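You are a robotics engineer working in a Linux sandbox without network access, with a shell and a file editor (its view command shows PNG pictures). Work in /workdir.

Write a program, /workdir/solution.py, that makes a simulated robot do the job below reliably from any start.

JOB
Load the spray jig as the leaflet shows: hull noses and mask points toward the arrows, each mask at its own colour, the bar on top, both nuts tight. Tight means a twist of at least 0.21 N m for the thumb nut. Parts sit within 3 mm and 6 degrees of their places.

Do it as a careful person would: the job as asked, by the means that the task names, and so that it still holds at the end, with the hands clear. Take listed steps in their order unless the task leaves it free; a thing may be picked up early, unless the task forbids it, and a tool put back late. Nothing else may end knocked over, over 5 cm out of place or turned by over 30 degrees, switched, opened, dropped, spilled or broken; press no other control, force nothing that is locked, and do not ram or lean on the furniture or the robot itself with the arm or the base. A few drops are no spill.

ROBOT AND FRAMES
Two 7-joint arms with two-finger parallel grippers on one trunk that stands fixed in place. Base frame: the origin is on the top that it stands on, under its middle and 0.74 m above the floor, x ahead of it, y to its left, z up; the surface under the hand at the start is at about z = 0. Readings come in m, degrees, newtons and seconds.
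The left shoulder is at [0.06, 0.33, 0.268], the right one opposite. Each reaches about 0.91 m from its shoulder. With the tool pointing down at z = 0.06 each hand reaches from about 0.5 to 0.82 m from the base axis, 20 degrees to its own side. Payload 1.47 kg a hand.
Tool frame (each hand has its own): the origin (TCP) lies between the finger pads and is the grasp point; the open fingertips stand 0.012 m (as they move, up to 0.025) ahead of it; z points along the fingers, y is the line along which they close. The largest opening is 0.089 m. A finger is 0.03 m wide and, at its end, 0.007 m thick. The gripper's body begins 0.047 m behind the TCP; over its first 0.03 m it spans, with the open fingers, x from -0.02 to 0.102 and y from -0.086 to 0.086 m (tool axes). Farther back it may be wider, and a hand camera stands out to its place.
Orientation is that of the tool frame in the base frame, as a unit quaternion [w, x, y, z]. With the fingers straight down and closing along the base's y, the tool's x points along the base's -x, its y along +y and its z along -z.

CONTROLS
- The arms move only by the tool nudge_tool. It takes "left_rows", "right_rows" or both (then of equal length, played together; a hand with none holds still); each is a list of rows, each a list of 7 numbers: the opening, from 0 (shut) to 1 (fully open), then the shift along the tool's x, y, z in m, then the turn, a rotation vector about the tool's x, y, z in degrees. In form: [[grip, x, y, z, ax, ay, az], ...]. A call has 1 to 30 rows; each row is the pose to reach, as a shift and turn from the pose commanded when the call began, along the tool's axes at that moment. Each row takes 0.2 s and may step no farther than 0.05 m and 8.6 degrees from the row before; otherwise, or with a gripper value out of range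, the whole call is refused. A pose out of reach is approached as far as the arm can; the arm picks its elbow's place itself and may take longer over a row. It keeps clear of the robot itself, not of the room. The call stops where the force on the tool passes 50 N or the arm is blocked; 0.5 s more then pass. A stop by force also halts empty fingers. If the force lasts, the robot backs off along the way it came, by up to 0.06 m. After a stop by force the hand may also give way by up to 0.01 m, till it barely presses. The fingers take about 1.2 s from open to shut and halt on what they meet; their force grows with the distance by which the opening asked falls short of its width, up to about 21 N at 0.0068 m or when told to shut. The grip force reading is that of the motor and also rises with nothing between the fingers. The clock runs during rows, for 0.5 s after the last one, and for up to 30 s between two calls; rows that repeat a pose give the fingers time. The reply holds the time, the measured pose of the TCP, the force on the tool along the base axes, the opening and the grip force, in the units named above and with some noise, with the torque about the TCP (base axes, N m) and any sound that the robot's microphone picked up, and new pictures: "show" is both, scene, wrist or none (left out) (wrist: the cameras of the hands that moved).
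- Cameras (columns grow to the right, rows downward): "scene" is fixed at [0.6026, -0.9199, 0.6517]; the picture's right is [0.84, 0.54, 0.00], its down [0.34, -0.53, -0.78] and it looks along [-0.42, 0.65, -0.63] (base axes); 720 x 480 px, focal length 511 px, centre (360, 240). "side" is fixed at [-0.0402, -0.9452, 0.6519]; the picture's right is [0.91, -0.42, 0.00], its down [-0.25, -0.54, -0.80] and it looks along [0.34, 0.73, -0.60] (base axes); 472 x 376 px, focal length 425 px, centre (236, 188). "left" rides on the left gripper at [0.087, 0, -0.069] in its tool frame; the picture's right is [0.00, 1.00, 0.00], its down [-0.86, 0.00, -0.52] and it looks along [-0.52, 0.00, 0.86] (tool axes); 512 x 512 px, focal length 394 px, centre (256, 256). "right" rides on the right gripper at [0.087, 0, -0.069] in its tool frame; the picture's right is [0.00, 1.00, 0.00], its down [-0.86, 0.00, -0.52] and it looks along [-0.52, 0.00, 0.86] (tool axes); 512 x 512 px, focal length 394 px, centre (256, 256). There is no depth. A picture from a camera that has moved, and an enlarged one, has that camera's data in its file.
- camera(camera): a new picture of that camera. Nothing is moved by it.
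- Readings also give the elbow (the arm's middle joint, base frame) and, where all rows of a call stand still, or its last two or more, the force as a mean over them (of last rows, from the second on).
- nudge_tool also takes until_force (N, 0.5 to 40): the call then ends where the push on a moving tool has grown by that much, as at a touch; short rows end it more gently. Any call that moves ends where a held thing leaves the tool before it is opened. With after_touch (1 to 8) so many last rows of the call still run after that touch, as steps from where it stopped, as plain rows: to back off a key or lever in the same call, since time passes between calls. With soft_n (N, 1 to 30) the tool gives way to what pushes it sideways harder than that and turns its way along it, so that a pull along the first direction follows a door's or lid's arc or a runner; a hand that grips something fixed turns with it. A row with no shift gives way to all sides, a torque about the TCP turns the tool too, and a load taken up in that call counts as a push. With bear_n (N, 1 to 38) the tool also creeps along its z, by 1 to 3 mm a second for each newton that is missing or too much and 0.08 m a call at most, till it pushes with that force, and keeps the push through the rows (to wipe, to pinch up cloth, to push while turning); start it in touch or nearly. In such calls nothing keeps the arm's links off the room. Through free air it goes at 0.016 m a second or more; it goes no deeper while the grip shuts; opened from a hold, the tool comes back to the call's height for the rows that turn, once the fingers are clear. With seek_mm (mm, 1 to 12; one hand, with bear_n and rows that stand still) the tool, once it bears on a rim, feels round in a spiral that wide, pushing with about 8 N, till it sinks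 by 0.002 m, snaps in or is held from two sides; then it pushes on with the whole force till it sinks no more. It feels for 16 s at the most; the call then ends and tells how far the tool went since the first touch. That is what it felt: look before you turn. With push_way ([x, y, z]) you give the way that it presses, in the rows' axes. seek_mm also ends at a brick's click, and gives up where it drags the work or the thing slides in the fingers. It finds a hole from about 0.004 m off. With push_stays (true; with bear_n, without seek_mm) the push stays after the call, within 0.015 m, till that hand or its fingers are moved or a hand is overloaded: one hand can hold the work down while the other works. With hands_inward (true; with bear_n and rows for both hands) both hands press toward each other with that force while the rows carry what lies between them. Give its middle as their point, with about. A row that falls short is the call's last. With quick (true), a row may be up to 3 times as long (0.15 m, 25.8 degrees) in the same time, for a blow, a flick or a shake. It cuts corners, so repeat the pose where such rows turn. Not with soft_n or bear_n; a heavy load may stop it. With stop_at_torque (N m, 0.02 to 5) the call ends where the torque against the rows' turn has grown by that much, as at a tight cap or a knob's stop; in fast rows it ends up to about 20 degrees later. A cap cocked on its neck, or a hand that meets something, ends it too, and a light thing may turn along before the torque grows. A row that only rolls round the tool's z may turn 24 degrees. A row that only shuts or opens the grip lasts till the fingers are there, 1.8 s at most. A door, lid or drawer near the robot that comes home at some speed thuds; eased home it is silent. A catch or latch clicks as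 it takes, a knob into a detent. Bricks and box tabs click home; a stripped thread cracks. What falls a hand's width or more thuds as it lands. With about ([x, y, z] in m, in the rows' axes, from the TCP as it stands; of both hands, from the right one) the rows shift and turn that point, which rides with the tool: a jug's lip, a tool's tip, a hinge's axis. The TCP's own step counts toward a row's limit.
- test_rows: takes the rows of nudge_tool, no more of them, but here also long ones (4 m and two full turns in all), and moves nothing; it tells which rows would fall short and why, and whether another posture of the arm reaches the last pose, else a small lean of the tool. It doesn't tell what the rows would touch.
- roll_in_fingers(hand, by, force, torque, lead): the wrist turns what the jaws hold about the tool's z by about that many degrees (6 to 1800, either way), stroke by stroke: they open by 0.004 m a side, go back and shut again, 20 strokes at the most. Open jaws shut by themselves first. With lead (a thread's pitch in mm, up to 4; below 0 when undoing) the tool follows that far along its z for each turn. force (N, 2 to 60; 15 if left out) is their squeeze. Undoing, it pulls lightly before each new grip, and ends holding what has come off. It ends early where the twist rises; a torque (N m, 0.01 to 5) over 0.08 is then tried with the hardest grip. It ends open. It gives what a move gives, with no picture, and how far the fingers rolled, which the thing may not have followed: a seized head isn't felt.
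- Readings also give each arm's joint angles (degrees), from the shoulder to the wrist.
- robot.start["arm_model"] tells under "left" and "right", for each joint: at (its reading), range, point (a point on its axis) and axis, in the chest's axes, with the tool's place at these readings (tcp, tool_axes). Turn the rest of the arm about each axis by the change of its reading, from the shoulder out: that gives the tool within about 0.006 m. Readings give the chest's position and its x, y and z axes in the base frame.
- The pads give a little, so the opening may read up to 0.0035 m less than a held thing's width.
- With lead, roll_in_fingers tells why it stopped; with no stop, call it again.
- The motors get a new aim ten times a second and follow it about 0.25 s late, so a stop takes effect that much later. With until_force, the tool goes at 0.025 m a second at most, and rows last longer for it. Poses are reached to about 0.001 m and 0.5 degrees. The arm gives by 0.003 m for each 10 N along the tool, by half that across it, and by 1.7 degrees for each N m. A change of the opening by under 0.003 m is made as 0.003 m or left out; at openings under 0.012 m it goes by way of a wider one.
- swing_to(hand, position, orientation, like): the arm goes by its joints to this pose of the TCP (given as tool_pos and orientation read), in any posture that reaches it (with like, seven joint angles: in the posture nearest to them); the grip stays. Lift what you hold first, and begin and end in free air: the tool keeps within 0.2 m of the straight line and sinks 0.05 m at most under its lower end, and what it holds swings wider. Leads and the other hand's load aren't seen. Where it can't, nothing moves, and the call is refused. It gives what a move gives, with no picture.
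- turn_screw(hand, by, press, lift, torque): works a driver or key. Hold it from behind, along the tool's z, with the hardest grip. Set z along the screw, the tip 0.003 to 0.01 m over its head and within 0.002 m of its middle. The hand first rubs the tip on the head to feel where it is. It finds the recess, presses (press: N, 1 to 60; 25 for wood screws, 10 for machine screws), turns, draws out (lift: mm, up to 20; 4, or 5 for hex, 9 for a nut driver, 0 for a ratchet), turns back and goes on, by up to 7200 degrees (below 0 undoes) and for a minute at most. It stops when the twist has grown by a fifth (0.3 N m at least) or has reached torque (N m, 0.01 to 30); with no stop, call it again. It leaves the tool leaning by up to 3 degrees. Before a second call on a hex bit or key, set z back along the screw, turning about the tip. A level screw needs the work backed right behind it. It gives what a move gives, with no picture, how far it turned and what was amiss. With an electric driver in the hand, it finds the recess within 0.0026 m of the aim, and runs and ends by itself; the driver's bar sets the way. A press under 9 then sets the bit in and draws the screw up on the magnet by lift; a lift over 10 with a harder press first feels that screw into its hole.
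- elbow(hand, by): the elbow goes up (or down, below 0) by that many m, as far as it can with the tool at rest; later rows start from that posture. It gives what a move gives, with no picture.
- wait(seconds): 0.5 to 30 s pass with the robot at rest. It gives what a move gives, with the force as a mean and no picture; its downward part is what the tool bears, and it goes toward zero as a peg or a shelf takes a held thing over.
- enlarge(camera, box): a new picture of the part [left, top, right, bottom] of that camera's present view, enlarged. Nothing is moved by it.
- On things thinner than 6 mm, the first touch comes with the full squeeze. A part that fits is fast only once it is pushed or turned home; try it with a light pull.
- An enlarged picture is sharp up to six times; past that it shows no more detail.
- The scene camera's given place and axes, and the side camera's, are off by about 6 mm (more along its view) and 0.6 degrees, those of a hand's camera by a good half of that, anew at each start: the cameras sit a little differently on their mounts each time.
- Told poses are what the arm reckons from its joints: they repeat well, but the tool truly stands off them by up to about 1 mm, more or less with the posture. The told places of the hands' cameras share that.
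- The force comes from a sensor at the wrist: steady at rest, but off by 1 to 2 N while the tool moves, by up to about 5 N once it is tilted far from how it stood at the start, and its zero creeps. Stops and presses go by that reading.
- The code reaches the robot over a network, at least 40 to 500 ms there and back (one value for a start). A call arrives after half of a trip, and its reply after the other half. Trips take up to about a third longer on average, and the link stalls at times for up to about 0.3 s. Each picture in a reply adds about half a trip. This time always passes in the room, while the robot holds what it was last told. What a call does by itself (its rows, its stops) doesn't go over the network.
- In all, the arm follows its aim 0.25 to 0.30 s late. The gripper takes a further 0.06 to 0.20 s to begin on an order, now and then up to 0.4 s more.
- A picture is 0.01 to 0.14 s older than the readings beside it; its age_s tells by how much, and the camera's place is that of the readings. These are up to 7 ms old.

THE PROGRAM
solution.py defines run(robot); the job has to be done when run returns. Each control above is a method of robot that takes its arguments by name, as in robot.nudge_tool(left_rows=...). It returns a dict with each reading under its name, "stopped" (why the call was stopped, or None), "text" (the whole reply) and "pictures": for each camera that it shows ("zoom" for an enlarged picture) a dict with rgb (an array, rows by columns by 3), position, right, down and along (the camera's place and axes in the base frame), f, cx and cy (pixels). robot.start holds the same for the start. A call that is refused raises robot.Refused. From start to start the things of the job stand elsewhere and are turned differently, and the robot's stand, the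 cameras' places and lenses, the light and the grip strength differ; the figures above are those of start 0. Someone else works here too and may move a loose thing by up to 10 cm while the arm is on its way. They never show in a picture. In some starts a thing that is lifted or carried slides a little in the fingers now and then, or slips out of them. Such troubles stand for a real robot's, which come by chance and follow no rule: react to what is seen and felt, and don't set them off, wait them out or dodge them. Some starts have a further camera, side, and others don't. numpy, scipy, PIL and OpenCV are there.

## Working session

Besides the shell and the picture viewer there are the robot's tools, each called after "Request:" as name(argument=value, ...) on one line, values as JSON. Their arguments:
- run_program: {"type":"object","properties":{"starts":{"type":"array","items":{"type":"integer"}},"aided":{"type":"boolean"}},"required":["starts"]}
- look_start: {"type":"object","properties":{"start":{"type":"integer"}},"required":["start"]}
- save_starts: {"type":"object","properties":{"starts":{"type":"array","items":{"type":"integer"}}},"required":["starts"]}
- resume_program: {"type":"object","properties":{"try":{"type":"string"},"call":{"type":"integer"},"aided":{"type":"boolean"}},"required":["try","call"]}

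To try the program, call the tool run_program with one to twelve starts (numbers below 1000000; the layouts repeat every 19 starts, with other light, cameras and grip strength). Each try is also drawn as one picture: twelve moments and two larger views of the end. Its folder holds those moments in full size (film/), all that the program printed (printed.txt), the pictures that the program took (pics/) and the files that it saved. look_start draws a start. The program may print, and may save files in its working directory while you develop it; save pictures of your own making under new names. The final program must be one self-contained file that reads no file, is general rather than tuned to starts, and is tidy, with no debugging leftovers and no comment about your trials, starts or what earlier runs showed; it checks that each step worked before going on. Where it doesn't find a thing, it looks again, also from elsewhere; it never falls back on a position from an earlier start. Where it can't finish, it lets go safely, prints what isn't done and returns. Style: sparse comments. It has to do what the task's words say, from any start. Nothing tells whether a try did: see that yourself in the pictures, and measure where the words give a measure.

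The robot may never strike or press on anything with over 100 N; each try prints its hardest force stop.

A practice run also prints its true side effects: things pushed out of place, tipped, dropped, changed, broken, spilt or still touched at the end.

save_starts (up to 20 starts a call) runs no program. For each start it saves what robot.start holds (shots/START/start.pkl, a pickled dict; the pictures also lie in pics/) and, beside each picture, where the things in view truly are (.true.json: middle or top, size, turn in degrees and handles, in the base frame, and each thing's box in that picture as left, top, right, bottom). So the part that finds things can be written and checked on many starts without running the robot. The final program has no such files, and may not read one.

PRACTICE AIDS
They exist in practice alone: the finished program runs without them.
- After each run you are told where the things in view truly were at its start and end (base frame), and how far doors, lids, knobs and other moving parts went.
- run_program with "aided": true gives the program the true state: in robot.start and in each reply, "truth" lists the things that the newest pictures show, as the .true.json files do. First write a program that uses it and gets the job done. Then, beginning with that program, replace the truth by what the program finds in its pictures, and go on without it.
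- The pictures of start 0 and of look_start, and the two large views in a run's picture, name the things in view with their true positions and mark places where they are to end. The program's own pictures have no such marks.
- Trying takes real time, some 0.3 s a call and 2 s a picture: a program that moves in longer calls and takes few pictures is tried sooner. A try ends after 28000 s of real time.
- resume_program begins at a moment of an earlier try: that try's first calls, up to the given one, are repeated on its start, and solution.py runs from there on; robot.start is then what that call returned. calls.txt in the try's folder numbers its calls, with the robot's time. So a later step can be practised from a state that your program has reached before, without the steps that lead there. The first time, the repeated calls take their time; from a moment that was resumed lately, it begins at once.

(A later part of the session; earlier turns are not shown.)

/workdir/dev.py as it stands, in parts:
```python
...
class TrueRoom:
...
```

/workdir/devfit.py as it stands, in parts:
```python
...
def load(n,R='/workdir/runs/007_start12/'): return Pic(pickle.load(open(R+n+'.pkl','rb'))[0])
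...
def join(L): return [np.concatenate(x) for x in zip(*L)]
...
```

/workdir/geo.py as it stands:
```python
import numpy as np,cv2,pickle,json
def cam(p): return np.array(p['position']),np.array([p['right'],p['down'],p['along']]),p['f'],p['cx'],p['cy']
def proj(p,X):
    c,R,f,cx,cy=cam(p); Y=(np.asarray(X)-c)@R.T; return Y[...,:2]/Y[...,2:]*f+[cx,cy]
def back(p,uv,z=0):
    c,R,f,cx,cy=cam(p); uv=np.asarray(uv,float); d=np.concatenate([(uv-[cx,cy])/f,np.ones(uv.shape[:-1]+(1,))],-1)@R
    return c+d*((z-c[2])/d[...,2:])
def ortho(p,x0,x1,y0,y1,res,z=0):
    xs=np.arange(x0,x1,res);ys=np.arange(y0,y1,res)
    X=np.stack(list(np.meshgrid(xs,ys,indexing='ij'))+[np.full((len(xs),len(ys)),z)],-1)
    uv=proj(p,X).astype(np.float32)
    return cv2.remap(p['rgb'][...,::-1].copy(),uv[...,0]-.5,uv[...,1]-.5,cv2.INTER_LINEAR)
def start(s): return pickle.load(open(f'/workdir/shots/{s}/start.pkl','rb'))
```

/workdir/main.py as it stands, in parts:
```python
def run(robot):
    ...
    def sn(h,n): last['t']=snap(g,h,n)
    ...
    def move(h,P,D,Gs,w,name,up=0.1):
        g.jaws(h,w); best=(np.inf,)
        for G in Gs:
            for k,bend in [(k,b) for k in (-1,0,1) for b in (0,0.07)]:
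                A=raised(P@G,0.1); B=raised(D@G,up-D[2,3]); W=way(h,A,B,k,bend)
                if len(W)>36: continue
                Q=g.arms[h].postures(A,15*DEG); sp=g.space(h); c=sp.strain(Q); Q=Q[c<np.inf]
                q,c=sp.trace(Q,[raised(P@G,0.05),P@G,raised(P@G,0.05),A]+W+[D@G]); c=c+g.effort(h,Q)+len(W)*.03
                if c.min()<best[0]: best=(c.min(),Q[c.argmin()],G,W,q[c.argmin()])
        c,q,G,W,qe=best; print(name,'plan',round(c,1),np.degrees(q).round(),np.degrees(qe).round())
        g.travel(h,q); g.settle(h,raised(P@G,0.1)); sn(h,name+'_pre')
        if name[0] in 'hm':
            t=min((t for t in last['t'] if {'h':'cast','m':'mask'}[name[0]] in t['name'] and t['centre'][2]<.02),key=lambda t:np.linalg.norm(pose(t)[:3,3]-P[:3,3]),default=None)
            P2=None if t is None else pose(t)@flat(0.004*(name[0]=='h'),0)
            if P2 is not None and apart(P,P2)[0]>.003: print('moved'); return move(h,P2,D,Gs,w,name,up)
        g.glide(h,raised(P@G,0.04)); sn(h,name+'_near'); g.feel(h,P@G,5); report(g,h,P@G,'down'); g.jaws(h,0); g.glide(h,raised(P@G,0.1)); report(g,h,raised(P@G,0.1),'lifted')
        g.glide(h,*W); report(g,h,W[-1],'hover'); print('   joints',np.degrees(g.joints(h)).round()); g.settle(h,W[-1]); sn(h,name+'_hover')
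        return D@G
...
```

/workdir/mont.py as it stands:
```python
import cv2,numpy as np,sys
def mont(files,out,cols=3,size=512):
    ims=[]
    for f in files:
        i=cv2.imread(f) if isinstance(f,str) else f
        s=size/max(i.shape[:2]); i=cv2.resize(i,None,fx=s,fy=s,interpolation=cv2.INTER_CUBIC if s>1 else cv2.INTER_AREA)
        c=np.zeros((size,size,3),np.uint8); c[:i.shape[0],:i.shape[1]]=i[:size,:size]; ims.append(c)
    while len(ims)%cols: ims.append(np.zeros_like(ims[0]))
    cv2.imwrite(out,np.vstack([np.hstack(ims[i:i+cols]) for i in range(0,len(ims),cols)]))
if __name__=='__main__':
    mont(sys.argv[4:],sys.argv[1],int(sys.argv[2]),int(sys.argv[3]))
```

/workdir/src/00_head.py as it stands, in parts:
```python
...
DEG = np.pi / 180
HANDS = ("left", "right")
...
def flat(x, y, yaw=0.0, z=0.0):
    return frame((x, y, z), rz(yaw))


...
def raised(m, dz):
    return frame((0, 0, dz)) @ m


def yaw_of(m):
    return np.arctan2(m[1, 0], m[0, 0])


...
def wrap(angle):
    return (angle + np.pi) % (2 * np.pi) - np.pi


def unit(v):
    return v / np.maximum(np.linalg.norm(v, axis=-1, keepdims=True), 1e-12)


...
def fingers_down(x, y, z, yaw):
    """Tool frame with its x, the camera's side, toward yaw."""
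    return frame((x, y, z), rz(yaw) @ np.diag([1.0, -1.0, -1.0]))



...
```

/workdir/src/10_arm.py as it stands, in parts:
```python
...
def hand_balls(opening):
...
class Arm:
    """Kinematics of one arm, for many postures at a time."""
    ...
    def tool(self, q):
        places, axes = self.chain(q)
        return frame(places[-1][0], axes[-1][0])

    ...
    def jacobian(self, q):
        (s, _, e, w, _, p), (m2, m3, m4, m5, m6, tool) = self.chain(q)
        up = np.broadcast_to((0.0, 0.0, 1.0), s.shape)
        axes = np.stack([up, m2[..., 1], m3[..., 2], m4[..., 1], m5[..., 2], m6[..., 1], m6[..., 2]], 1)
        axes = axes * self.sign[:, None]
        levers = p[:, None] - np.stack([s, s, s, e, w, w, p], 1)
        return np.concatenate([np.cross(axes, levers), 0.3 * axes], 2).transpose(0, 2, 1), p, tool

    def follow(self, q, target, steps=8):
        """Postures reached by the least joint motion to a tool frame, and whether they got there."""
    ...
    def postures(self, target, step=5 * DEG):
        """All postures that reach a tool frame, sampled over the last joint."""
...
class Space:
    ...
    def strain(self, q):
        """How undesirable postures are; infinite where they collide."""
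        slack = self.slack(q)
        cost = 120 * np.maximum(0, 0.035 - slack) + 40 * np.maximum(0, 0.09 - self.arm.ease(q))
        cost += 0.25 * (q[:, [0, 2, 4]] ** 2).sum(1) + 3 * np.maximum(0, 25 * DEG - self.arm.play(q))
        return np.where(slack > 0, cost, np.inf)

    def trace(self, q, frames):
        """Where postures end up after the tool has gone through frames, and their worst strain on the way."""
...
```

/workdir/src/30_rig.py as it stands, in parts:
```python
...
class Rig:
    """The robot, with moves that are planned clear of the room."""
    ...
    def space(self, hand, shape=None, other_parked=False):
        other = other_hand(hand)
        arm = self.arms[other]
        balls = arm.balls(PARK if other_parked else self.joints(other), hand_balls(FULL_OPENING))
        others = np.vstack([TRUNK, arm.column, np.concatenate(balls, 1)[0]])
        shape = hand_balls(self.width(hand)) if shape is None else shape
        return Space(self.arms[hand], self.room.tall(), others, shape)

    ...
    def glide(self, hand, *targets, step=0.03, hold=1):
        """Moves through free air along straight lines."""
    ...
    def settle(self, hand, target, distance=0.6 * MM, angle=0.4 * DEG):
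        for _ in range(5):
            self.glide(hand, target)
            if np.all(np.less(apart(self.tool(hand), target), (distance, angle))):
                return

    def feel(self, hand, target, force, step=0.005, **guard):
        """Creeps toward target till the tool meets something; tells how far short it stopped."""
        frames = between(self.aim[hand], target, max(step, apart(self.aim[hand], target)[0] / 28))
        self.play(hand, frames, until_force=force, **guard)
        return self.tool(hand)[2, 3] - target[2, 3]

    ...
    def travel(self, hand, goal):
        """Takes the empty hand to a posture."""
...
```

View /workdir/start0/pics/000_scene.png

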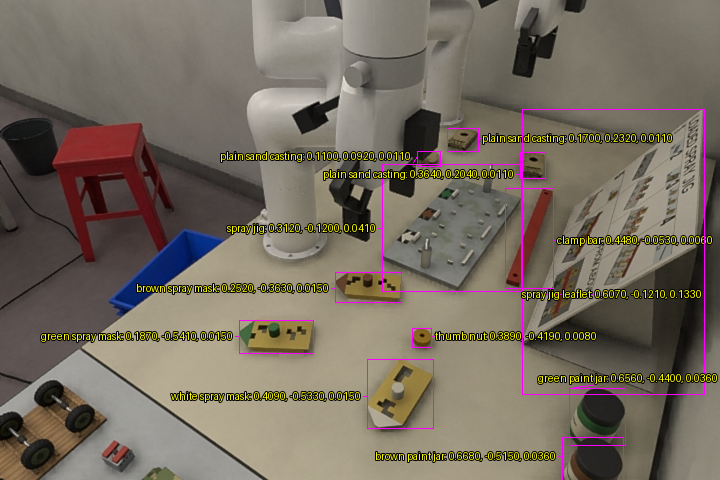

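```bash
cd /workdir && ls runs/012_start1 runs/013_start1 && cat runs/013_start1/calls.txt | cut -c1-200 && python3 mont.py v/a.png 4 400 runs/012_start1/h0_pre.png runs/012_start1/h0_near.png runs/013_start1/h0_pre.png runs/013_start1/h0_near.png
```

```text
runs/012_start1:
calls.txt
film
film.png
h0_after.pkl
h0_after.png
h0_hover.pkl
h0_hover.png
h0_low.pkl
h0_low.png
h0_near.pkl
h0_near.png
h0_pre.pkl
h0_pre.png
h1_after.pkl
h1_after.png
h1_hover.pkl
h1_hover.png
h1_low.pkl
h1_low.png
h1_near.pkl
h1_near.png
h1_pre.pkl
h1_pre.png
h2_after.pkl
h2_after.png
h2_hover.pkl
h2_hover.png
h2_low.pkl
h2_low.png
h2_near.pkl
h2_near.png
h2_pre.pkl
h2_pre.png
pics
printed.txt
solution.py

runs/013_start1:
calls.txt
film
film.png
h0_near.pkl
h0_near.png
h0_pre.pkl
h0_pre.png
log.pkl
pics
printed.txt
solution.py
1 2.4 s swing_to
2 4.7 s swing_to
3 7.0 s swing_to
4 9.2 s swing_to
5 10.5 s nudge_tool
6 13.3 s swing_to
7 15.5 s swing_to
8 17.6 s swing_to
9 19.1 s swing_to
10 21.4 s swing_to
11 22.7 s swing_to
12 24.2 s swing_to
13 25.7 s swing_to
14 27.1 s swing_to
15 28.2 s nudge_tool
16 29.3 s nudge_tool
17 30.4 s nudge_tool
18 31.4 s nudge_tool
19 31.6 s camera
20 33.1 s nudge_tool
21 33.3 s camera
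22 35.7 s nudge_tool
23 37.8 s nudge_tool
24 38.9 s nudge_tool
```

```bash
cd /workdir && cat > lay.py <<'E'
import pickle,glob,numpy as np
def layout(i):
    d=f'runs/010_start{i}/' if i<12 else f'runs/011_start{i+19}/'
    T={}
    for n in ('left0','left1','right0','right1'):
        for t in pickle.load(open(d+n+'.pkl','rb'))[2]:
            T[(t['name'],round(t['centre'][0],2),round(t['centre'][1],2))]=t
    return list(T.values()),d
if __name__=='__main__':
  for i in range(19):
    L,d=layout(i); s=''
    for key in ('spray jig','clamp','cast','mask','nut','leaflet'):
        s+=' '+key[-4:]+':'+''.join(f"({t['centre'][0]*100:.0f},{t['centre'][1]*100:.0f},{t['yaw']-90:.0f})" if key!='nut' else f"({t['centre'][0]*100:.0f},{t['centre'][1]*100:.0f})" for t in L if key in t['name'] and (key!='spray jig' or t['name']==key))
    print(i,s)
E
python3 lay.py
```

```text
0   jig:(31,-12,-180) lamp:(45,-5,-173) cast:(11,9,5)(36,20,-256)(17,23,-268) mask:(19,-54,-150)(25,-36,-153)(41,-53,-89) nut:(54,17)(39,-42) flet:
1   jig:(31,8,-180) lamp:(45,8,-182) cast:(51,41,0)(24,36,-139)(42,56,-4) mask:(24,-32,-120)(26,-18,-88)(35,-25,-78) nut:(38,35)(37,-14) flet:
2   jig:(22,16,-176) lamp:(44,18,-180) cast:(38,24,-265)(38,55,8)(25,58,-213) mask:(20,-34,25)(29,-8,-180)(34,-20,-4) nut:(44,39)(50,-12) flet:
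3   jig:(26,13,-180) lamp:(39,13,-180) cast:(26,41,-235)(11,48,-62)(40,51,-104) mask:(41,-32,-39)(20,-11,-172)(31,-20,1) nut:(38,42)(41,-8) flet:
4   jig:(31,18,-180) lamp:(44,13,-182) cast:(30,43,-169)(31,52,-193)(26,67,-80) mask:(18,-25,-49)(19,-6,-172)(33,-15,2) nut:(45,40)(29,-5) flet:
5   jig:(31,-12,-180) lamp:(45,-16,-181) cast:(12,4,-166)(28,24,-151)(42,31,77) mask:(14,-55,-154)(29,-36,-176)(30,-48,38) nut:(49,13)(45,-40) flet:
6   jig:(31,18,-180) lamp:(45,15,-185) cast:(17,47,-3)(40,54,-232)(57,44,34) mask:(38,-28,84)(18,-7,-230)(33,-15,26) nut:(39,44)(36,-6) flet:
7   jig:(31,18,-180) lamp:(43,17,-180) cast:(29,40,-190)(23,52,-243)(28,64,-19) mask:(17,-21,-149)(35,-5,-189)(18,-7,32) nut:(40,44)(50,-10) flet:
8   jig:(26,3,-180) lamp:(38,6,-178) cast:(43,45,13)(28,28,-182)(22,53,24) mask:(28,-38,-172)(28,-19,-168)(27,-29,-1) nut:(38,26)(40,-16) flet:
9   jig:(21,-2,-180) lamp:(33,-4,-182) cast:(6,17,-161)(19,28,-101)(21,47,-108) mask:(15,-49,-259)(18,-24,-177)(22,-37,-179) nut:(40,29)(28,-31) flet:
10   jig:(31,3,-180) lamp:(43,-3,-184) cast:(35,24,5)(32,34,-229)(53,38,21) mask:(46,-34,39)(25,-20,-192)(30,-32,22) nut:(47,20)(51,-23) flet:
11   jig:(28,17,-184) lamp:(49,16,-180) cast:(46,54,-211)(31,44,-211)(17,44,-143) mask:(31,-28,-222)(29,-6,-170)(35,-16,-19) nut:(44,44)(42,-3) flet:
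12   jig:(31,18,-180) lamp:(44,18,-180) cast:(22,43,-101)(48,53,-141)(34,56,-180) mask:(46,-31,40)(26,-5,-3)(36,-17,1) nut:(34,44)(57,-6) flet:
13   jig:(24,7,-189) lamp:(40,16,1) cast:(30,32,-177)(30,42,-6)(37,52,-146) mask:(29,-37,-42)(35,-16,-178)(20,-24,1) nut:(40,37)(40,-23) flet:
14   jig:(26,18,-180) lamp:(37,16,-181) cast:(44,58,-246)(8,47,-38)(28,50,54) mask:(42,-30,-111)(16,-5,-181)(38,-16,-28) nut:(39,42)(44,-7) flet:
15   jig:(26,13,-180) lamp:(39,14,-174) cast:(21,36,12)(26,46,-151)(21,59,-29) mask:(25,-33,54)(44,-18,-103)(8,-20,19) nut:(36,38)(41,-7) flet:
16   jig:(31,18,-180) lamp:(44,17,-185) cast:(19,42,-158)(53,50,89)(32,53,-86) mask:(44,-24,-181)(19,-5,5)(21,-15,0) nut:(38,40)(40,-18) flet:
17   jig:(26,18,-180) lamp:(40,20,-177) cast:(47,47,20)(14,54,-115)(22,70,-222) mask:(28,-27,-91)(33,-5,-174)(24,-13,1) nut:(26,40)(44,-13) flet:
18   jig:(31,13,-180) lamp:(44,5,-179) cast:(39,36,-4)(16,40,-171)(33,56,-121) mask:(30,-37,-102)(34,-12,-193)(50,-24,-194) nut:(42,45)(51,-12) flet:
```

View /workdir/v/a.png

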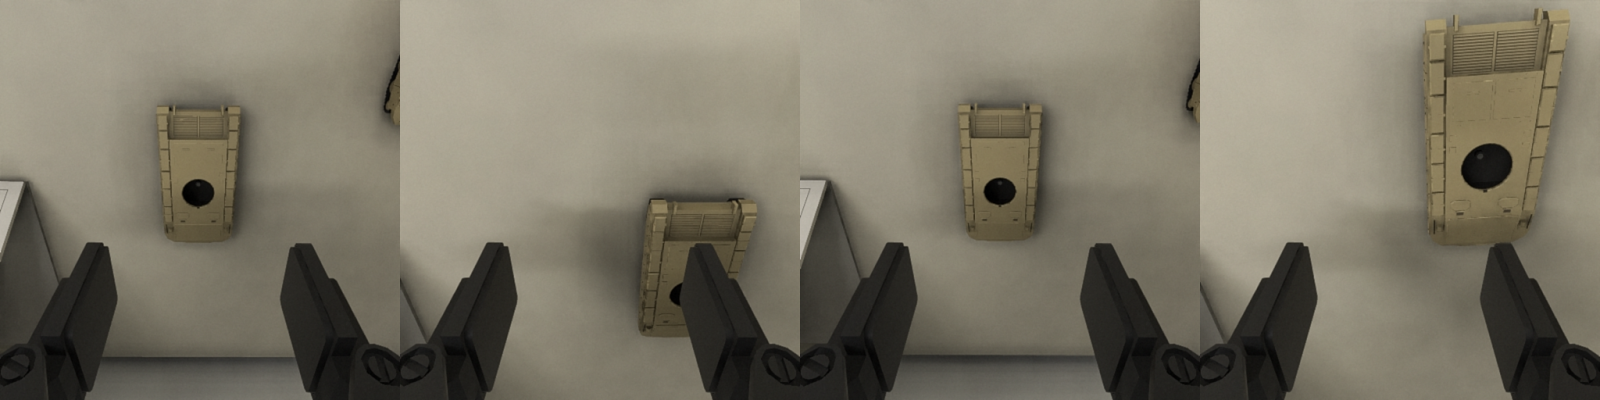

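```bash
cd /workdir && python3 - <<'E'
s=open('main.py').read()
s=s.replace("""g.travel(h,q); g.settle(h,raised(P@G,0.1)); sn(h,name+'_pre')
""","""g.travel(h,q); g.settle(h,raised(P@G,0.1)); sn(h,name+'_pre'); g.glide(h,raised(P@G,0.04)); sn(h,name+'_near')
""")
s=s.replace("g.glide(h,raised(P@G,0.04)); sn(h,name+'_near'); g.feel(h,P@G,5)","g.feel(h,P@G,5)")
s=s.replace("for b in (0,0.07)]","for b in (0,0.07,0.14)]")
open('main.py','w').write(s)
E
cat src/00_head.py src/10_arm.py src/30_rig.py dev.py main.py > solution.py
```

```text
(no output)
```

Request:
run_program(starts=[1], aided=true)

```text
start 1: the program crashed; ended at 154 s after 102 calls; force stops 0; side effects: none; picture: runs/014_start1/film.png
truly, at the start (base frame, m): spray jig middle [0.312, 0.08, 0.041], turned -90.0 degrees; plain sand casting middle [0.514, 0.414, 0.011], turned 90.0 degrees; green spray mask middle [0.242, -0.318, 0.015], turned -30.0 degrees; plain sand casting middle [0.241, 0.362, 0.011], turned -49.0 degrees; brown spray mask middle [0.257, -0.179, 0.015], turned 2.0 degrees; plain sand casting middle [0.423, 0.557, 0.011], turned 86.0 degrees; white spray mask middle [0.352, -0.253, 0.015], turned 12.0 degrees; clamp bar middle [0.446, 0.08, 0.006], turned -92.0 degrees; thumb nut middle [0.379, 0.348, 0.008], turned -71.0 degrees; thumb nut middle [0.373, -0.143, 0.008], turned 57.0 degrees; spray jig leaflet middle [0.615, 0.08, 0.133], turned -90.0 degrees; green paint jar middle [0.656, -0.24, 0.036], turned -102.0 degrees; brown paint jar middle [0.668, -0.315, 0.036], turned -88.0 degrees; white paint jar middle [0.656, -0.39, 0.036], turned -74.0 degrees
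truly, at the end (base frame, m): spray jig middle [0.312, 0.08, 0.041], turned -90.0 degrees; plain sand casting middle [0.321, 0.17, 0.025], turned -90.0 degrees; green spray mask middle [0.242, -0.318, 0.015], turned -30.0 degrees; plain sand casting middle [0.321, 0.08, 0.025], turned -90.0 degrees; brown spray mask middle [0.257, -0.179, 0.015], turned 2.0 degrees; plain sand casting middle [0.32, -0.01, 0.025], turned -90.0 degrees; white spray mask middle [0.352, -0.253, 0.015], turned 12.0 degrees; clamp bar middle [0.446, 0.08, 0.006], turned -92.0 degrees; thumb nut middle [0.379, 0.348, 0.008], turned -71.0 degrees; thumb nut middle [0.373, -0.143, 0.008], turned 57.0 degrees
1319] err [-0.5 -0.2 -0.1] [-0.04  0.11  0.04] F [ 0.   0.3 -1.2] M [-0.04, -0.01, 0.0] w 0.0496 21.2 
hover left 89.3 [0.3354 0.079  0.1319] err [-1.4  0.5 -0.1] [ 0.23  0.   -0.34] F [ 0.1  0.4 -1.1] M [-0.07, 0.01, 0.0] w 0.0496 21.8 
   joints [ 102.   59.  -92.  120. -118.  -77.  -15.]
seat left 97.8 [0.3339 0.0793 0.0455] err [0.1 0.8 0.3] [-0.11  0.23  0.  ] F [0.3 0.8 0.8] M [-0.09, 0.0, -0.03] w 0.0496 22.0 stopped in row 7 (left hand): the force on the tool changed by as much as was asked; the commanded pose now lies on the row's line, as far along as the tool got
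  TRUTH [('plain sa', [-4.0, -90.0, 25.0], -90.0, 0, [0.014, 0.036]), ('plain sa', [-4.0, 0.0, 25.0], -90.0, 0, [0.014, 0.036])]
  TRUTH [('spray ji', [5.0, 0.0, 41.0], -90.0, 0, [0.0, 0.083])]
h2 plan 4.0 [ 12.  -3. -45. 136.  -3.  46. -35.] [  78.   14.  -26.  136.   11.   32. -137.]
down left 119.3 [0.4091 0.5575 0.0316] err [-0.9  0.5  0.2] [ 0.11 -0.12  0.13] F [0.3 0.5 0.1] M [-0.08, 0.05, 0.0] w 0.066 0.0 
lifted left 123.0 [0.4098 0.5584 0.1322] err [-0.3 -0.5 -0.4] [ 0.11 -0.12  0.13] F [ 0.1  0.3 -1. ] M [-0.05, 0.02, 0.0] w 0.0496 21.3 
hover left 129.3 [ 0.3345 -0.0104  0.1324] err [-1.5 -0.4 -0.6] [ 0.23 -0.34 -0.23] F [ 0.4  0.6 -0.9] M [-0.09, 0.05, 0.0] w 0.0496 21.7 
   joints [  68.    1.  -17.  133.    0.   46. -129.]
seat left 145.1 [ 0.3333 -0.0101  0.0458] err [-0.3 -0.1  0. ] [ 0.   -0.11  0.34] F [-0.5  0.8  0.5] M [-0.08, -0.05, 0.0] w 0.0496 21.6 stopped in row 7 (left hand): the force on the tool changed by as much as was asked; the commanded pose now lies on the row's line, as far along as the tool got
  TRUTH [('plain sa', [-4.0, -90.0, 25.0], -90.0, 0, [0.014, 0.036]), ('plain sa', [-4.0, 0.0, 25.0], -90.0, 0, [0.014, 0.036]), ('plain sa', [-3.0, 90.0, 25.0], -90.0, 0, [0.014, 0.036])]
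  TRUTH [('spray ji', [5.0, 0.0, 41.0], -90.0, 0, [0.0, 0.083])]
Traceback (most recent call last):
  File "solution.py", line 578, in run
    D=move(h,P,J@flat(err[0],y+err[1],0,0.0275),[fingers_down(0,0,0.0393,a*np.pi/2) for a in range(4)],0.04,f'm{i}')
  File "solution.py", line 558, in move
    c,q,G,W,qe=best; print(name,'plan',round(c,1),np.degrees(q).round(),np.degrees(qe).round())
    ^^^^^^^^^^
ValueError: not enough values to unpack (expected 5, got 1)
```

```bash
cd /workdir && cat > t8.py <<'E'
exec(open('src/00_head.py').read()+open('src/10_arm.py').read())
import pickle,geo
np.set_printoptions(precision=1,suppress=True,linewidth=200)
st=geo.start(1); A={h:Arm(st,h) for h in HANDS}
L=pickle.load(open('runs/014_start1/log.pkl','rb'))
for h,q0,F,q1,t0,t1,k,r in L:
    a=A[h]; q=q0[None]
    for f in F: q,_=a.follow(q,f,2)
    q,_=a.follow(q,a.tool(q1),1)
    J=a.jacobian(q1)[0][0]; n=np.linalg.svd(J)[2][-1]; n*=np.sign(n[2])
    print(len(F),round(t1-t0,1),np.degrees(q0),'drift',np.degrees((q1-q[0])@n).round(1),'n',(n*10).round(), 'moved',np.degrees(np.abs(q1-q0).max()).round(), 'mid',np.degrees((q1-(a.low+a.high)/2)@n).round())
print(np.degrees(a.low),np.degrees(a.high))
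E
python3 t8.py
```

```text
2 1.0 [-37.5  35.7  40.6  92.9 154.2 -61.2  10.7] drift 0.0 n [-4.  2.  7.  0. -5. -1.  4.] moved 1.0 mid -7.0
2 1.1 [-38.   35.5  40.8  93.1 154.4 -60.7  10.3] drift -0.0 n [-4.  2.  7.  0. -5. -1.  4.] moved 0.0 mid -7.0
4 1.7 [-38.   35.4  40.8  93.3 154.4 -60.6  10.3] drift 0.2 n [-4.  2.  6.  1. -5. -1.  4.] moved 6.0 mid -14.0
9 2.7 [-35.8  40.4  38.   95.7 150.9 -54.5  12.6] drift 0.2 n [-4.  2.  6.  1. -5. -1.  4.] moved 5.0 mid -20.0
5 1.6 [-33.7  43.7  35.4  97.1 148.2 -49.7  15.5] drift 0.3 n [-4.  2.  7.  0. -5. -1.  4.] moved 12.0 mid -6.0
12 3.1 [-37.9  35.8  41.2  92.8 153.8 -61.4  10.8] drift 0.6 n [-3.  4.  5.  1. -5. -2.  5.] moved 63.0 mid -11.0
12 3.1 [-49.5  29.4  72.8 119.4 145.6 -56.2 -52.4] drift -1.8 n [ 0.  6.  3.  1. -5. -4.  5.] moved 47.0 mid -27.0
2 1.1 [-40.1  40.3  93.2 130.5 133.1 -61.7 -99.4] drift -0.1 n [ 0.  6.  3.  1. -5. -4.  5.] moved 0.0 mid -27.0
2 1.1 [-40.1  40.3  93.1 130.5 133.2 -61.7 -99.4] drift -0.0 n [ 0.  6.  3.  1. -5. -4.  5.] moved 0.0 mid -27.0
4 1.7 [-39.7  39.9  92.9 130.6 133.  -61.7 -99.1] drift 0.6 n [-2.  5.  3.  1. -5. -4.  4.] moved 13.0 mid -8.0
7 2.5 [-31.   41.5  80.1 134.7 124.6 -52.7 -92.7] drift 0.0 n [-2.  5.  4.  1. -5. -4.  4.] moved 3.0 mid -4.0
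5 1.7 [-28.7  42.2  77.  135.2 122.3 -50.9 -91. ] drift 0.6 n [ 0.  6.  2.  1. -5. -4.  5.] moved 18.0 mid -28.0
2 1.0 [  81.3   49.3 -121.4  156.3 -133.9  -63.9  -35.3] drift -0.0 n [-4.  5.  1.  1.  4. -4. -5.] moved 0.0 mid -2.0
4 1.8 [  81.2   49.2 -121.4  156.1 -133.9  -64.   -35.2] drift 0.1 n [-2.  6.  1.  1.  4. -4. -5.] moved 12.0 mid 8.0
9 2.7 [  75.7   42.4 -109.5  160.6 -125.9  -51.7  -39.7] drift -0.2 n [-1.  6.  0.  1.  5. -4. -5.] moved 11.0 mid 24.0
5 1.7 [  67.4   35.9  -98.2  162.6 -119.1  -41.6  -45. ] drift 0.1 n [-4.  5.  1.  1.  4. -4. -5.] moved 23.0 mid -2.0
12 3.1 [  81.1   48.8 -121.2  155.8 -134.2  -63.9  -34.9] drift 3.2 n [ 0. -6.  3. -1. -4.  5.  3.] moved 36.0 mid -77.0
2 1.1 [ 101.6   59.2  -92.4  119.9 -118.1  -77.1  -15.3] drift 0.0 n [ 0. -6.  3. -1. -4.  5.  3.] moved 0.0 mid -77.0
2 1.1 [ 101.8   59.2  -92.4  120.1 -118.1  -77.   -15.3] drift 0.0 n [ 0. -6.  3. -1. -4.  5.  3.] moved 0.0 mid -77.0
4 1.7 [ 102.    59.1  -92.4  120.  -118.2  -77.   -15.6] drift -0.1 n [-1. -6.  3. -1. -4.  5.  3.] moved 9.0 mid -90.0
2 1.0 [  99.6   62.4  -83.7  123.9 -110.9  -69.9  -19.2] drift 0.0 n [-1. -6.  3. -1. -4.  5.  3.] moved 1.0 mid -90.0
2 1.1 [  99.1   62.1  -83.6  123.7 -110.8  -70.2  -19.4] drift 0.1 n [-1. -6.  3. -1. -4.  5.  3.] moved 0.0 mid -90.0
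7 2.5 [  99.2   62.1  -83.5  123.6 -110.8  -70.2  -19.3] drift 0.5 n [-1. -6.  3. -1. -4.  5.  2.] moved 2.0 mid -92.0
5 1.7 [  98.1   62.7  -81.1  123.9 -109.3  -68.5  -19.9] drift 0.4 n [ 0. -6.  3. -1. -4.  5.  4.] moved 12.0 mid -73.0
2 1.9 [ 14.3  -2.8 -47.1 136.3  -3.1  45.7 -34.7] drift -0.0 n [-7.  0.  7.  0.  1. -0. -1.] moved 0.0 mid -42.0
2 1.0 [ 14.3  -3.  -47.1 136.2  -3.2  45.9 -34.6] drift 0.1 n [-7.  0.  7.  0.  1. -0. -1.] moved 1.0 mid -41.0
2 1.1 [ 14.2  -3.1 -47.2 136.4  -2.8  45.6 -35.1] drift -0.0 n [-7.  0.  7.  0.  1. -0. -1.] moved 0.0 mid -42.0
2 1.1 [ 14.2  -2.7 -47.3 136.3  -2.4  45.4 -35.5] drift 0.0 n [-7.  0.  7.  0.  1. -0. -1.] moved 1.0 mid -42.0
2 1.1 [ 14.2  -2.8 -47.1 136.2  -3.1  45.8 -34.3] drift 0.0 n [-7.  0.  7.  0.  1. -0. -1.] moved 1.0 mid -42.0
4 1.7 [ 14.2  -2.8 -47.1 136.2  -3.1  45.8 -34.8] drift 0.9 n [-7. -1.  7.  0. -2. -0.  2.] moved 13.0 mid -49.0
8 2.5 [ 12.7   8.3 -45.2 139.    9.9  35.6 -44.3] drift 0.7 n [-6. -1.  6.  0. -4. -1.  3.] moved 10.0 mid -52.0
5 1.7 [  8.5  15.7 -39.7 139.5  19.9  29.9 -51.6] drift 1.4 n [-7.  0.  7.  0.  1. -0. -1.] moved 23.0 mid -41.0
12 3.1 [ 13.6  -2.7 -46.5 136.2  -3.   45.8 -34.9] drift 0.4 n [-6.  1.  6.  0.  4. -1. -3.] moved 37.0 mid -28.0
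12 3.2 [ 39.6 -24.5 -27.9 155.2 -15.1  47.4 -71.7] drift 3.7 n [-7. -0.  7.  0. -0. -0.  0.] moved 57.0 mid -62.0
2 1.1 [  68.2    1.3  -17.   132.6    0.3   45.8 -128.9] drift -0.0 n [-7. -0.  7.  0. -0. -0.  0.] moved 1.0 mid -63.0
2 1.1 [  68.1    1.6  -17.1  132.1    0.6   46.4 -129.2] drift 0.1 n [-7. -0.  7.  0. -0. -0.  0.] moved 0.0 mid -63.0
2 1.1 [  68.1    1.4  -17.   132.4    0.5   46.4 -129.1] drift -0.0 n [-7. -0.  7.  0. -0. -0.  0.] moved 0.0 mid -63.0
2 1.1 [  68.1    1.4  -17.   132.3    0.5   46.4 -129.1] drift -0.0 n [-7. -0.  7.  0. -0. -0.  0.] moved 0.0 mid -63.0
2 1.1 [  68.1    1.4  -17.   132.3    0.5   46.4 -129.1] drift 0.1 n [-7. -0.  7.  0. -0. -0.  0.] moved 0.0 mid -63.0
4 2.5 [  68.1    1.5  -16.9  132.4    0.6   46.3 -129.5] drift 1.4 n [-7. -0.  7.  0. -2. -0.  2.] moved 11.0 mid -78.0
2 1.1 [  66.6   10.4  -15.2  135.4    4.7   34.8 -132.5] drift 0.1 n [-7. -0.  7.  0. -2. -0.  2.] moved 0.0 mid -78.0
2 1.8 [  66.6   10.4  -15.1  135.4    4.7   34.7 -132.5] drift -7.0 n [-7. -0.  7.  0. -2. -0.  2.] moved 5.0 mid -86.0
2 1.1 [  71.1   10.6  -19.7  135.7    7.1   34.4 -134. ] drift 0.1 n [-7. -0.  7.  0. -2. -0.  2.] moved 1.0 mid -86.0
2 1.2 [  71.4   10.7  -19.8  135.6    6.3   34.5 -133.1] drift 0.0 n [-7. -0.  7.  0. -2. -0.  2.] moved 0.0 mid -86.0
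7 2.6 [  71.3   10.7  -19.8  135.4    6.3   34.7 -133.2] drift 0.6 n [-7. -1.  6.  0. -3. -0.  2.] moved 3.0 mid -90.0
5 1.7 [  70.4   13.1  -18.7  135.8    7.7   32.  -134.8] drift 2.4 n [-7.  0.  7.  0.  0. -0. -0.] moved 16.0 mid -63.0
[-175. -116. -175.   -3. -175.  -95. -175.] [175. 118. 175. 181. 175. 178. 175.]
```

```bash
cd /workdir && cat > t9.py <<'E'
exec(open('src/00_head.py').read()+open('src/10_arm.py').read()+open('src/30_rig.py').read()+open('dev.py').read())
import geo,time,sys
from lay import layout
class R: pass
def pose(t): return flat(*t['centre'][:2],(t['yaw']-90)*DEG)
def way(arm,a,b,k,bend):
    dy=wrap(yaw_of(b)-yaw_of(a))+k*2*np.pi; n=int(max(np.linalg.norm(b[:3,3]-a[:3,3])/.045,abs(dy)/(12*DEG)))+1
    s=np.arange(1,n+1)[:,None]/n; P=a[:3,3]+(b[:3,3]-a[:3,3])*s
    o=unit((a[:3,3]+b[:3,3])[:2]/2-arm.shoulder[:2]); P[:,:2]+=bend*4*s*(1-s)*o
    return [fingers_down(*p,yaw_of(a)+dy*t) for p,t in zip(P,s[:,0])],abs(dy)
def plan(g,h,P,D,Gs,w):
    best=(np.inf,None); sp=g.space(h,hand_balls(w),True)
    for gi,G in enumerate(Gs):
        A=raised(P@G,0.1); B=raised(D@G,0.1-D[2,3])
        Q=g.arms[h].postures(A,15*DEG); c=sp.strain(Q); Q=Q[c<np.inf]
        if not len(Q): continue
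        q1,c1=sp.trace(Q,[raised(P@G,0.05),P@G,raised(P@G,0.05),A]); ok=c1<np.inf; q1,c1,Q=q1[ok],c1[ok],Q[ok]
        if not len(Q): continue
        for k in (-1,0,1):
          for bend in (0,0.07,0.14):
            W,dy=way(g.arms[h],A,B,k,bend)
            if dy>290*DEG: continue
            q,c=sp.trace(q1,W+[D@G]); c=np.maximum(c,c1)+len(W)*.04
            if c.min()<best[0]: best=(c.min(),gi,k,bend,np.degrees(Q[c.argmin()]).round())
    return best
for i in range(int(sys.argv[1]),19,2):
    L,d=layout(i); r=R(); r.start=geo.start(i); g=Rig(r,TrueRoom(L))
    J=pose([t for t in L if t['name']=='spray jig'][0])@flat(-0.005,0); s=f'{i}: '; t0=time.time()
    hulls=sorted([t for t in L if 'cast' in t['name']],key=lambda t:t['centre'][1])
    jobs=[('H',pose(t)@flat(.004,0),J@flat(0,y,0,.014),[fingers_down(-0.017,0,0.0318,a) for a in (0,np.pi)],.066) for t,y in zip(hulls,(.09,0,-.09))]
    jobs+=[('M',pose([t for t in L if c+' spray' in t['name']][0]),J@flat(0,y,0,.0275),[fingers_down(0,0,0.0393,a*np.pi/2) for a in range(4)],.04) for c,y in zip(('green','brown','white'),(-0.09,0,0.09))]
    for n,P,D,Gs,w in jobs:
        s+=n+' '+'/'.join(f'{plan(g,h,P,D,Gs,w)[0]:.1f}' for h in HANDS)+'  '
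    print(s,round(time.time()-t0),flush=True)
E
export OMP_NUM_THREADS=1 OPENBLAS_NUM_THREADS=1; python3 t9.py 0 > /tmp/a0 & python3 t9.py 1 > /tmp/a1; wait; sort -n /tmp/a0 /tmp/a1
```

```text
Traceback (most recent call last):
  File "/workdir/t9.py", line 27, in <module>
    L,d=layout(i); r=R(); r.start=geo.start(i); g=Rig(r,TrueRoom(L))
                                                        ~~~~~~~~^^^
  File "<string>", line 524, in __init__
KeyError: 'green paint jar'
Traceback (most recent call last):
  File "/workdir/t9.py", line 27, in <module>
    L,d=layout(i); r=R(); r.start=geo.start(i); g=Rig(r,TrueRoom(L))
                                                        ~~~~~~~~^^^
  File "<string>", line 524, in __init__
KeyError: 'green paint jar'
```

```bash
cd /workdir && sed -i 's/g=Rig(r,TrueRoom(L))/g=Rig(r,TrueRoom(true0(i)+L))/' t9.py && sed -i 's/^class R: pass/class R: pass\nimport json,glob\ndef true0(i):\n    out=[]\n    for f in glob.glob(f"shots\/{i}\/pics\/*.true.json"):\n        j=json.load(open(f)); out+=j if isinstance(j,list) else j["things"]\n    return out/' t9.py && ls shots/1 shots/1/pics && head -c 600 shots/1/pics/*scene.true.json; export OMP_NUM_THREADS=1 OPENBLAS_NUM_THREADS=1; python3 t9.py 0 > /tmp/a0 & python3 t9.py 1 > /tmp/a1; wait; sort -n /tmp/a0 /tmp/a1
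```

```text
shots/1:
pics
start.pkl

shots/1/pics:
000_left.json
000_left.png
000_left.true.json
000_right.json
000_right.png
000_right.true.json
000_scene.json
000_scene.png
000_scene.true.json
000_side.json
000_side.png
000_side.true.json
{"time_s": 0.0, "things": [{"name": "spray jig", "centre": [0.312, 0.08, 0.041], "size": [0.33, 0.158, 0.083], "yaw": -90.0, "tilt": 0, "foot_top_z": [0.0, 0.083], "box": [271, 143, 436, 304]}, {"name": "plain sand casting", "centre": [0.514, 0.414, 0.011], "size": [0.05, 0.104, 0.022], "yaw": 90.0, "tilt": 0, "foot_top_z": [0.0, 0.022], "box": [312, 58, 360, 91]}, {"name": "green spray mask", "centre": [0.242, -0.318, 0.015], "size": [0.057, 0.116, 0.029], "yaw": -30.0, "tilt": 0, "foot_top_z": [0.0, 0.029], "box": [435, 369, 480, 443]}, {"name": "plain sand casting", "centre": [0.241, 0.362,0: H inf/3.6  H 4.0/1.0  H 7.3/4.5  M inf/1.8  M inf/5.0  M inf/1.8   5
1: H 4.2/inf  H 2.8/inf  H 1.5/inf  M 1.8/inf  M 0.7/1.3  M 1.3/0.9   6
2: H 1.4/1.4  H 3.9/inf  H inf/inf  M inf/inf  M 3.3/0.7  M 1.0/1.4   5
3: H 3.4/inf  H 4.9/inf  H 3.5/inf  M inf/1.2  M 0.8/1.3  M 0.9/1.3   5
4: H 1.8/inf  H 2.5/inf  H 4.5/inf  M 4.3/inf  M 2.0/1.1  M 0.8/1.2   5
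5: H inf/3.3  H 3.0/1.2  H 3.0/inf  M inf/2.5  M inf/2.4  M inf/1.1   3
6: H inf/inf  H 3.8/inf  H 1.0/inf  M 2.5/1.3  M 2.0/1.2  M 0.7/1.0   6
7: H 1.7/inf  H 2.4/inf  H 3.4/inf  M 4.5/inf  M 1.0/0.4  M 2.2/1.4   4
8: H 2.2/1.4  H 1.3/inf  H 2.3/inf  M inf/2.7  M 0.4/1.1  M 1.5/3.3   5
9: H inf/inf  H inf/4.9  H inf/inf  M inf/inf  M 3.7/inf  M inf/6.1   1
10: H 2.0/1.4  H 2.2/3.4  H 2.4/inf  M inf/0.6  M 0.6/3.0  M 2.7/2.3   5
11: H 2.5/inf  H 4.3/inf  H 3.2/inf  M 1.6/1.4  M 0.9/0.8  M 0.8/0.8   5
12: H 3.9/inf  H 0.9/inf  H 3.1/inf  M inf/1.6  M 2.3/1.4  M 0.8/1.2   7
13: H 1.8/2.6  H 2.1/inf  H 5.1/inf  M inf/2.4  M 0.5/1.1  M 1.3/inf   5
14: H inf/inf  H 4.3/inf  H 3.5/inf  M inf/1.1  M 1.1/1.1  M 0.9/1.0   5
15: H 5.8/4.6  H 2.1/inf  H 3.4/inf  M 2.5/7.9  M 0.9/0.5  M inf/10.3   4
16: H 5.7/inf  H 1.5/inf  H 3.0/inf  M 2.2/1.5  M 2.3/1.6  M 0.9/3.3   7
17: H inf/inf  H 4.0/inf  H inf/inf  M 5.9/4.2  M 2.7/0.9  M 1.0/1.5   5
18: H 1.9/inf  H inf/inf  H 1.7/inf  M inf/1.7  M 0.5/0.5  M inf/1.5   4
```

```bash
cd /workdir && cat > t10.py <<'E'
import sys; sys.argv=['','99']; exec(open('t9.py').read())
for i,key,near in ((2,'cast',(.25,.58)),(2,'mask',(.2,-.34)),(6,'cast',(.17,.47)),(9,'cast',(.06,.17)),(9,'cast',(.21,.47)),(9,'mask',(.15,-.49)),(14,'cast',(.08,.47)),(17,'cast',(.14,.54)),(17,'cast',(.22,.70)),(18,'cast',(.16,.40)),(15,'mask',(.08,-.2))):
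    L,d=layout(i); r=R(); r.start=geo.start(i); g=Rig(r,TrueRoom(true0(i)+L))
    J=pose([t for t in L if t['name']=='spray jig'][0])@flat(-0.005,0)
    t=min((t for t in L if key in t['name']),key=lambda t:np.hypot(*np.subtract(t['centre'][:2],near)))
    P=pose(t)@flat(.004*(key=='cast'),0); Gs=[fingers_down(-0.017,0,0.0318,a) for a in (0,np.pi)] if key=='cast' else [fingers_down(0,0,0.0393,a*np.pi/2) for a in range(4)]
    print(i,key,t['centre'],'wall',g.room.boxes[0][0][1,3]-1)
    for h in HANDS:
        sp=g.space(h,hand_balls(.066 if key=='cast' else .04),True); s=''
        for G in Gs:
            s+=' | '+' '.join('%d/%d'%(np.isfinite(sp.strain(Q:=g.arms[h].postures(raised(P@G,z),5*DEG))).sum(),len(Q)) for z in (0,.05,.1))
        s+='  dest:'
        for y in (-.09,0,.09):
          s+=' | '
          for G in Gs:
            s+=' %d'%np.isfinite(sp.strain(g.arms[h].postures(J@flat(0,y,0,.014)@G,5*DEG))).sum()
        print('  ',h,s)
E
python3 t10.py
```

```text
2 cast [0.249, 0.577, 0.011] wall 0.79
   left  | 91/97 90/99 94/102 | 91/97 90/99 94/102  dest: |  61 55 |  86 83 |  83 77
   right  | 0/0 0/0 0/0 | 0/0 0/0 0/0  dest: |  23 23 |  52 52 |  66 66
2 mask [0.204, -0.342, 0.015] wall 0.79
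   left  | 10/30 16/38 23/38 | 10/20 12/26 19/26 | 10/30 16/38 23/38 | 10/30 16/38 23/38  dest: |  41 38 36 41 |  88 84 84 84 |  80 74 76 74
   right  | 35/68 38/70 47/111 | 39/74 44/76 51/114 | 39/74 44/76 46/111 | 36/68 41/70 50/111  dest: |  22 16 22 22 |  41 35 41 41 |  66 62 66 60
6 cast [0.174, 0.469, 0.011] wall 0.79
   left  | 32/66 41/79 66/108 | 35/72 44/84 68/110  dest: |  88 89 |  87 87 |  82 82
   right  | 0/0 0/0 0/0 | 0/0 0/0 0/0  dest: |  25 25 |  25 25 |  59 59
9 cast [0.06, 0.168, 0.011] wall 0.5900000000000001
   left  | 24/60 35/65 42/111 | 24/64 36/70 43/116  dest: |  83 77 |  76 76 |  64 64
   right  | 0/77 0/77 0/72 | 0/77 0/77 0/72  dest: |  68 68 |  83 81 |  83 79
9 cast [0.214, 0.472, 0.011] wall 0.5900000000000001
   left  | 12/98 30/105 36/107 | 0/98 0/105 0/107  dest: |  83 77 |  76 76 |  64 64
   right  | 0/0 0/0 0/0 | 0/0 0/0 0/0  dest: |  68 68 |  83 81 |  83 79
9 mask [0.151, -0.488, 0.015] wall 0.5900000000000001
   left  | 0/0 0/0 0/0 | 0/0 0/0 0/0 | 0/0 0/0 0/0 | 0/0 0/0 0/0  dest: |  82 76 76 76 |  76 70 76 70 |  52 48 52 46
   right  | 39/75 51/91 73/108 | 39/75 51/93 85/114 | 33/69 45/87 81/108 | 36/69 48/87 82/108  dest: |  70 65 70 64 |  80 74 78 74 |  87 83 83 86
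14 cast [0.077, 0.473, 0.011] wall 0.79
   left  | 38/64 44/66 53/108 | 35/58 41/60 53/107  dest: |  90 88 |  87 86 |  82 80
   right  | 0/0 0/0 0/0 | 0/0 0/0 0/0  dest: |  21 21 |  46 46 |  66 66
17 cast [0.138, 0.536, 0.011] wall 0.79
   left  | 79/91 95/102 97/105 | 83/94 99/105 101/108  dest: |  90 88 |  87 86 |  82 80
   right  | 0/0 0/0 0/0 | 0/0 0/0 0/0  dest: |  21 21 |  46 46 |  66 66
17 cast [0.215, 0.699, 0.011] wall 0.79
   left  | 51/94 51/91 48/91 | 51/94 51/91 48/91  dest: |  90 88 |  87 86 |  82 80
   right  | 0/0 0/0 0/0 | 0/0 0/0 0/0  dest: |  21 21 |  46 46 |  66 66
18 cast [0.159, 0.405, 0.011] wall 0.74
   left  | 0/74 0/74 0/95 | 32/69 39/70 39/91  dest: |  87 87 |  84 84 |  75 71
   right  | 0/0 0/0 0/0 | 0/0 0/0 0/0  dest: |  22 22 |  53 53 |  73 69
15 mask [0.077, -0.195, 0.015] wall 0.74
   left  | 0/67 0/68 0/66 | 0/61 0/62 0/60 | 0/67 0/68 0/66 | 0/61 0/62 0/60  dest: |  89 88 88 94 |  84 82 82 82 |  81 75 75 75
   right  | 32/65 35/65 42/102 | 28/64 31/64 36/101 | 33/70 37/70 41/106 | 0/70 0/70 0/101  dest: |  25 19 25 25 |  62 56 62 56 |  75 70 75 69
```

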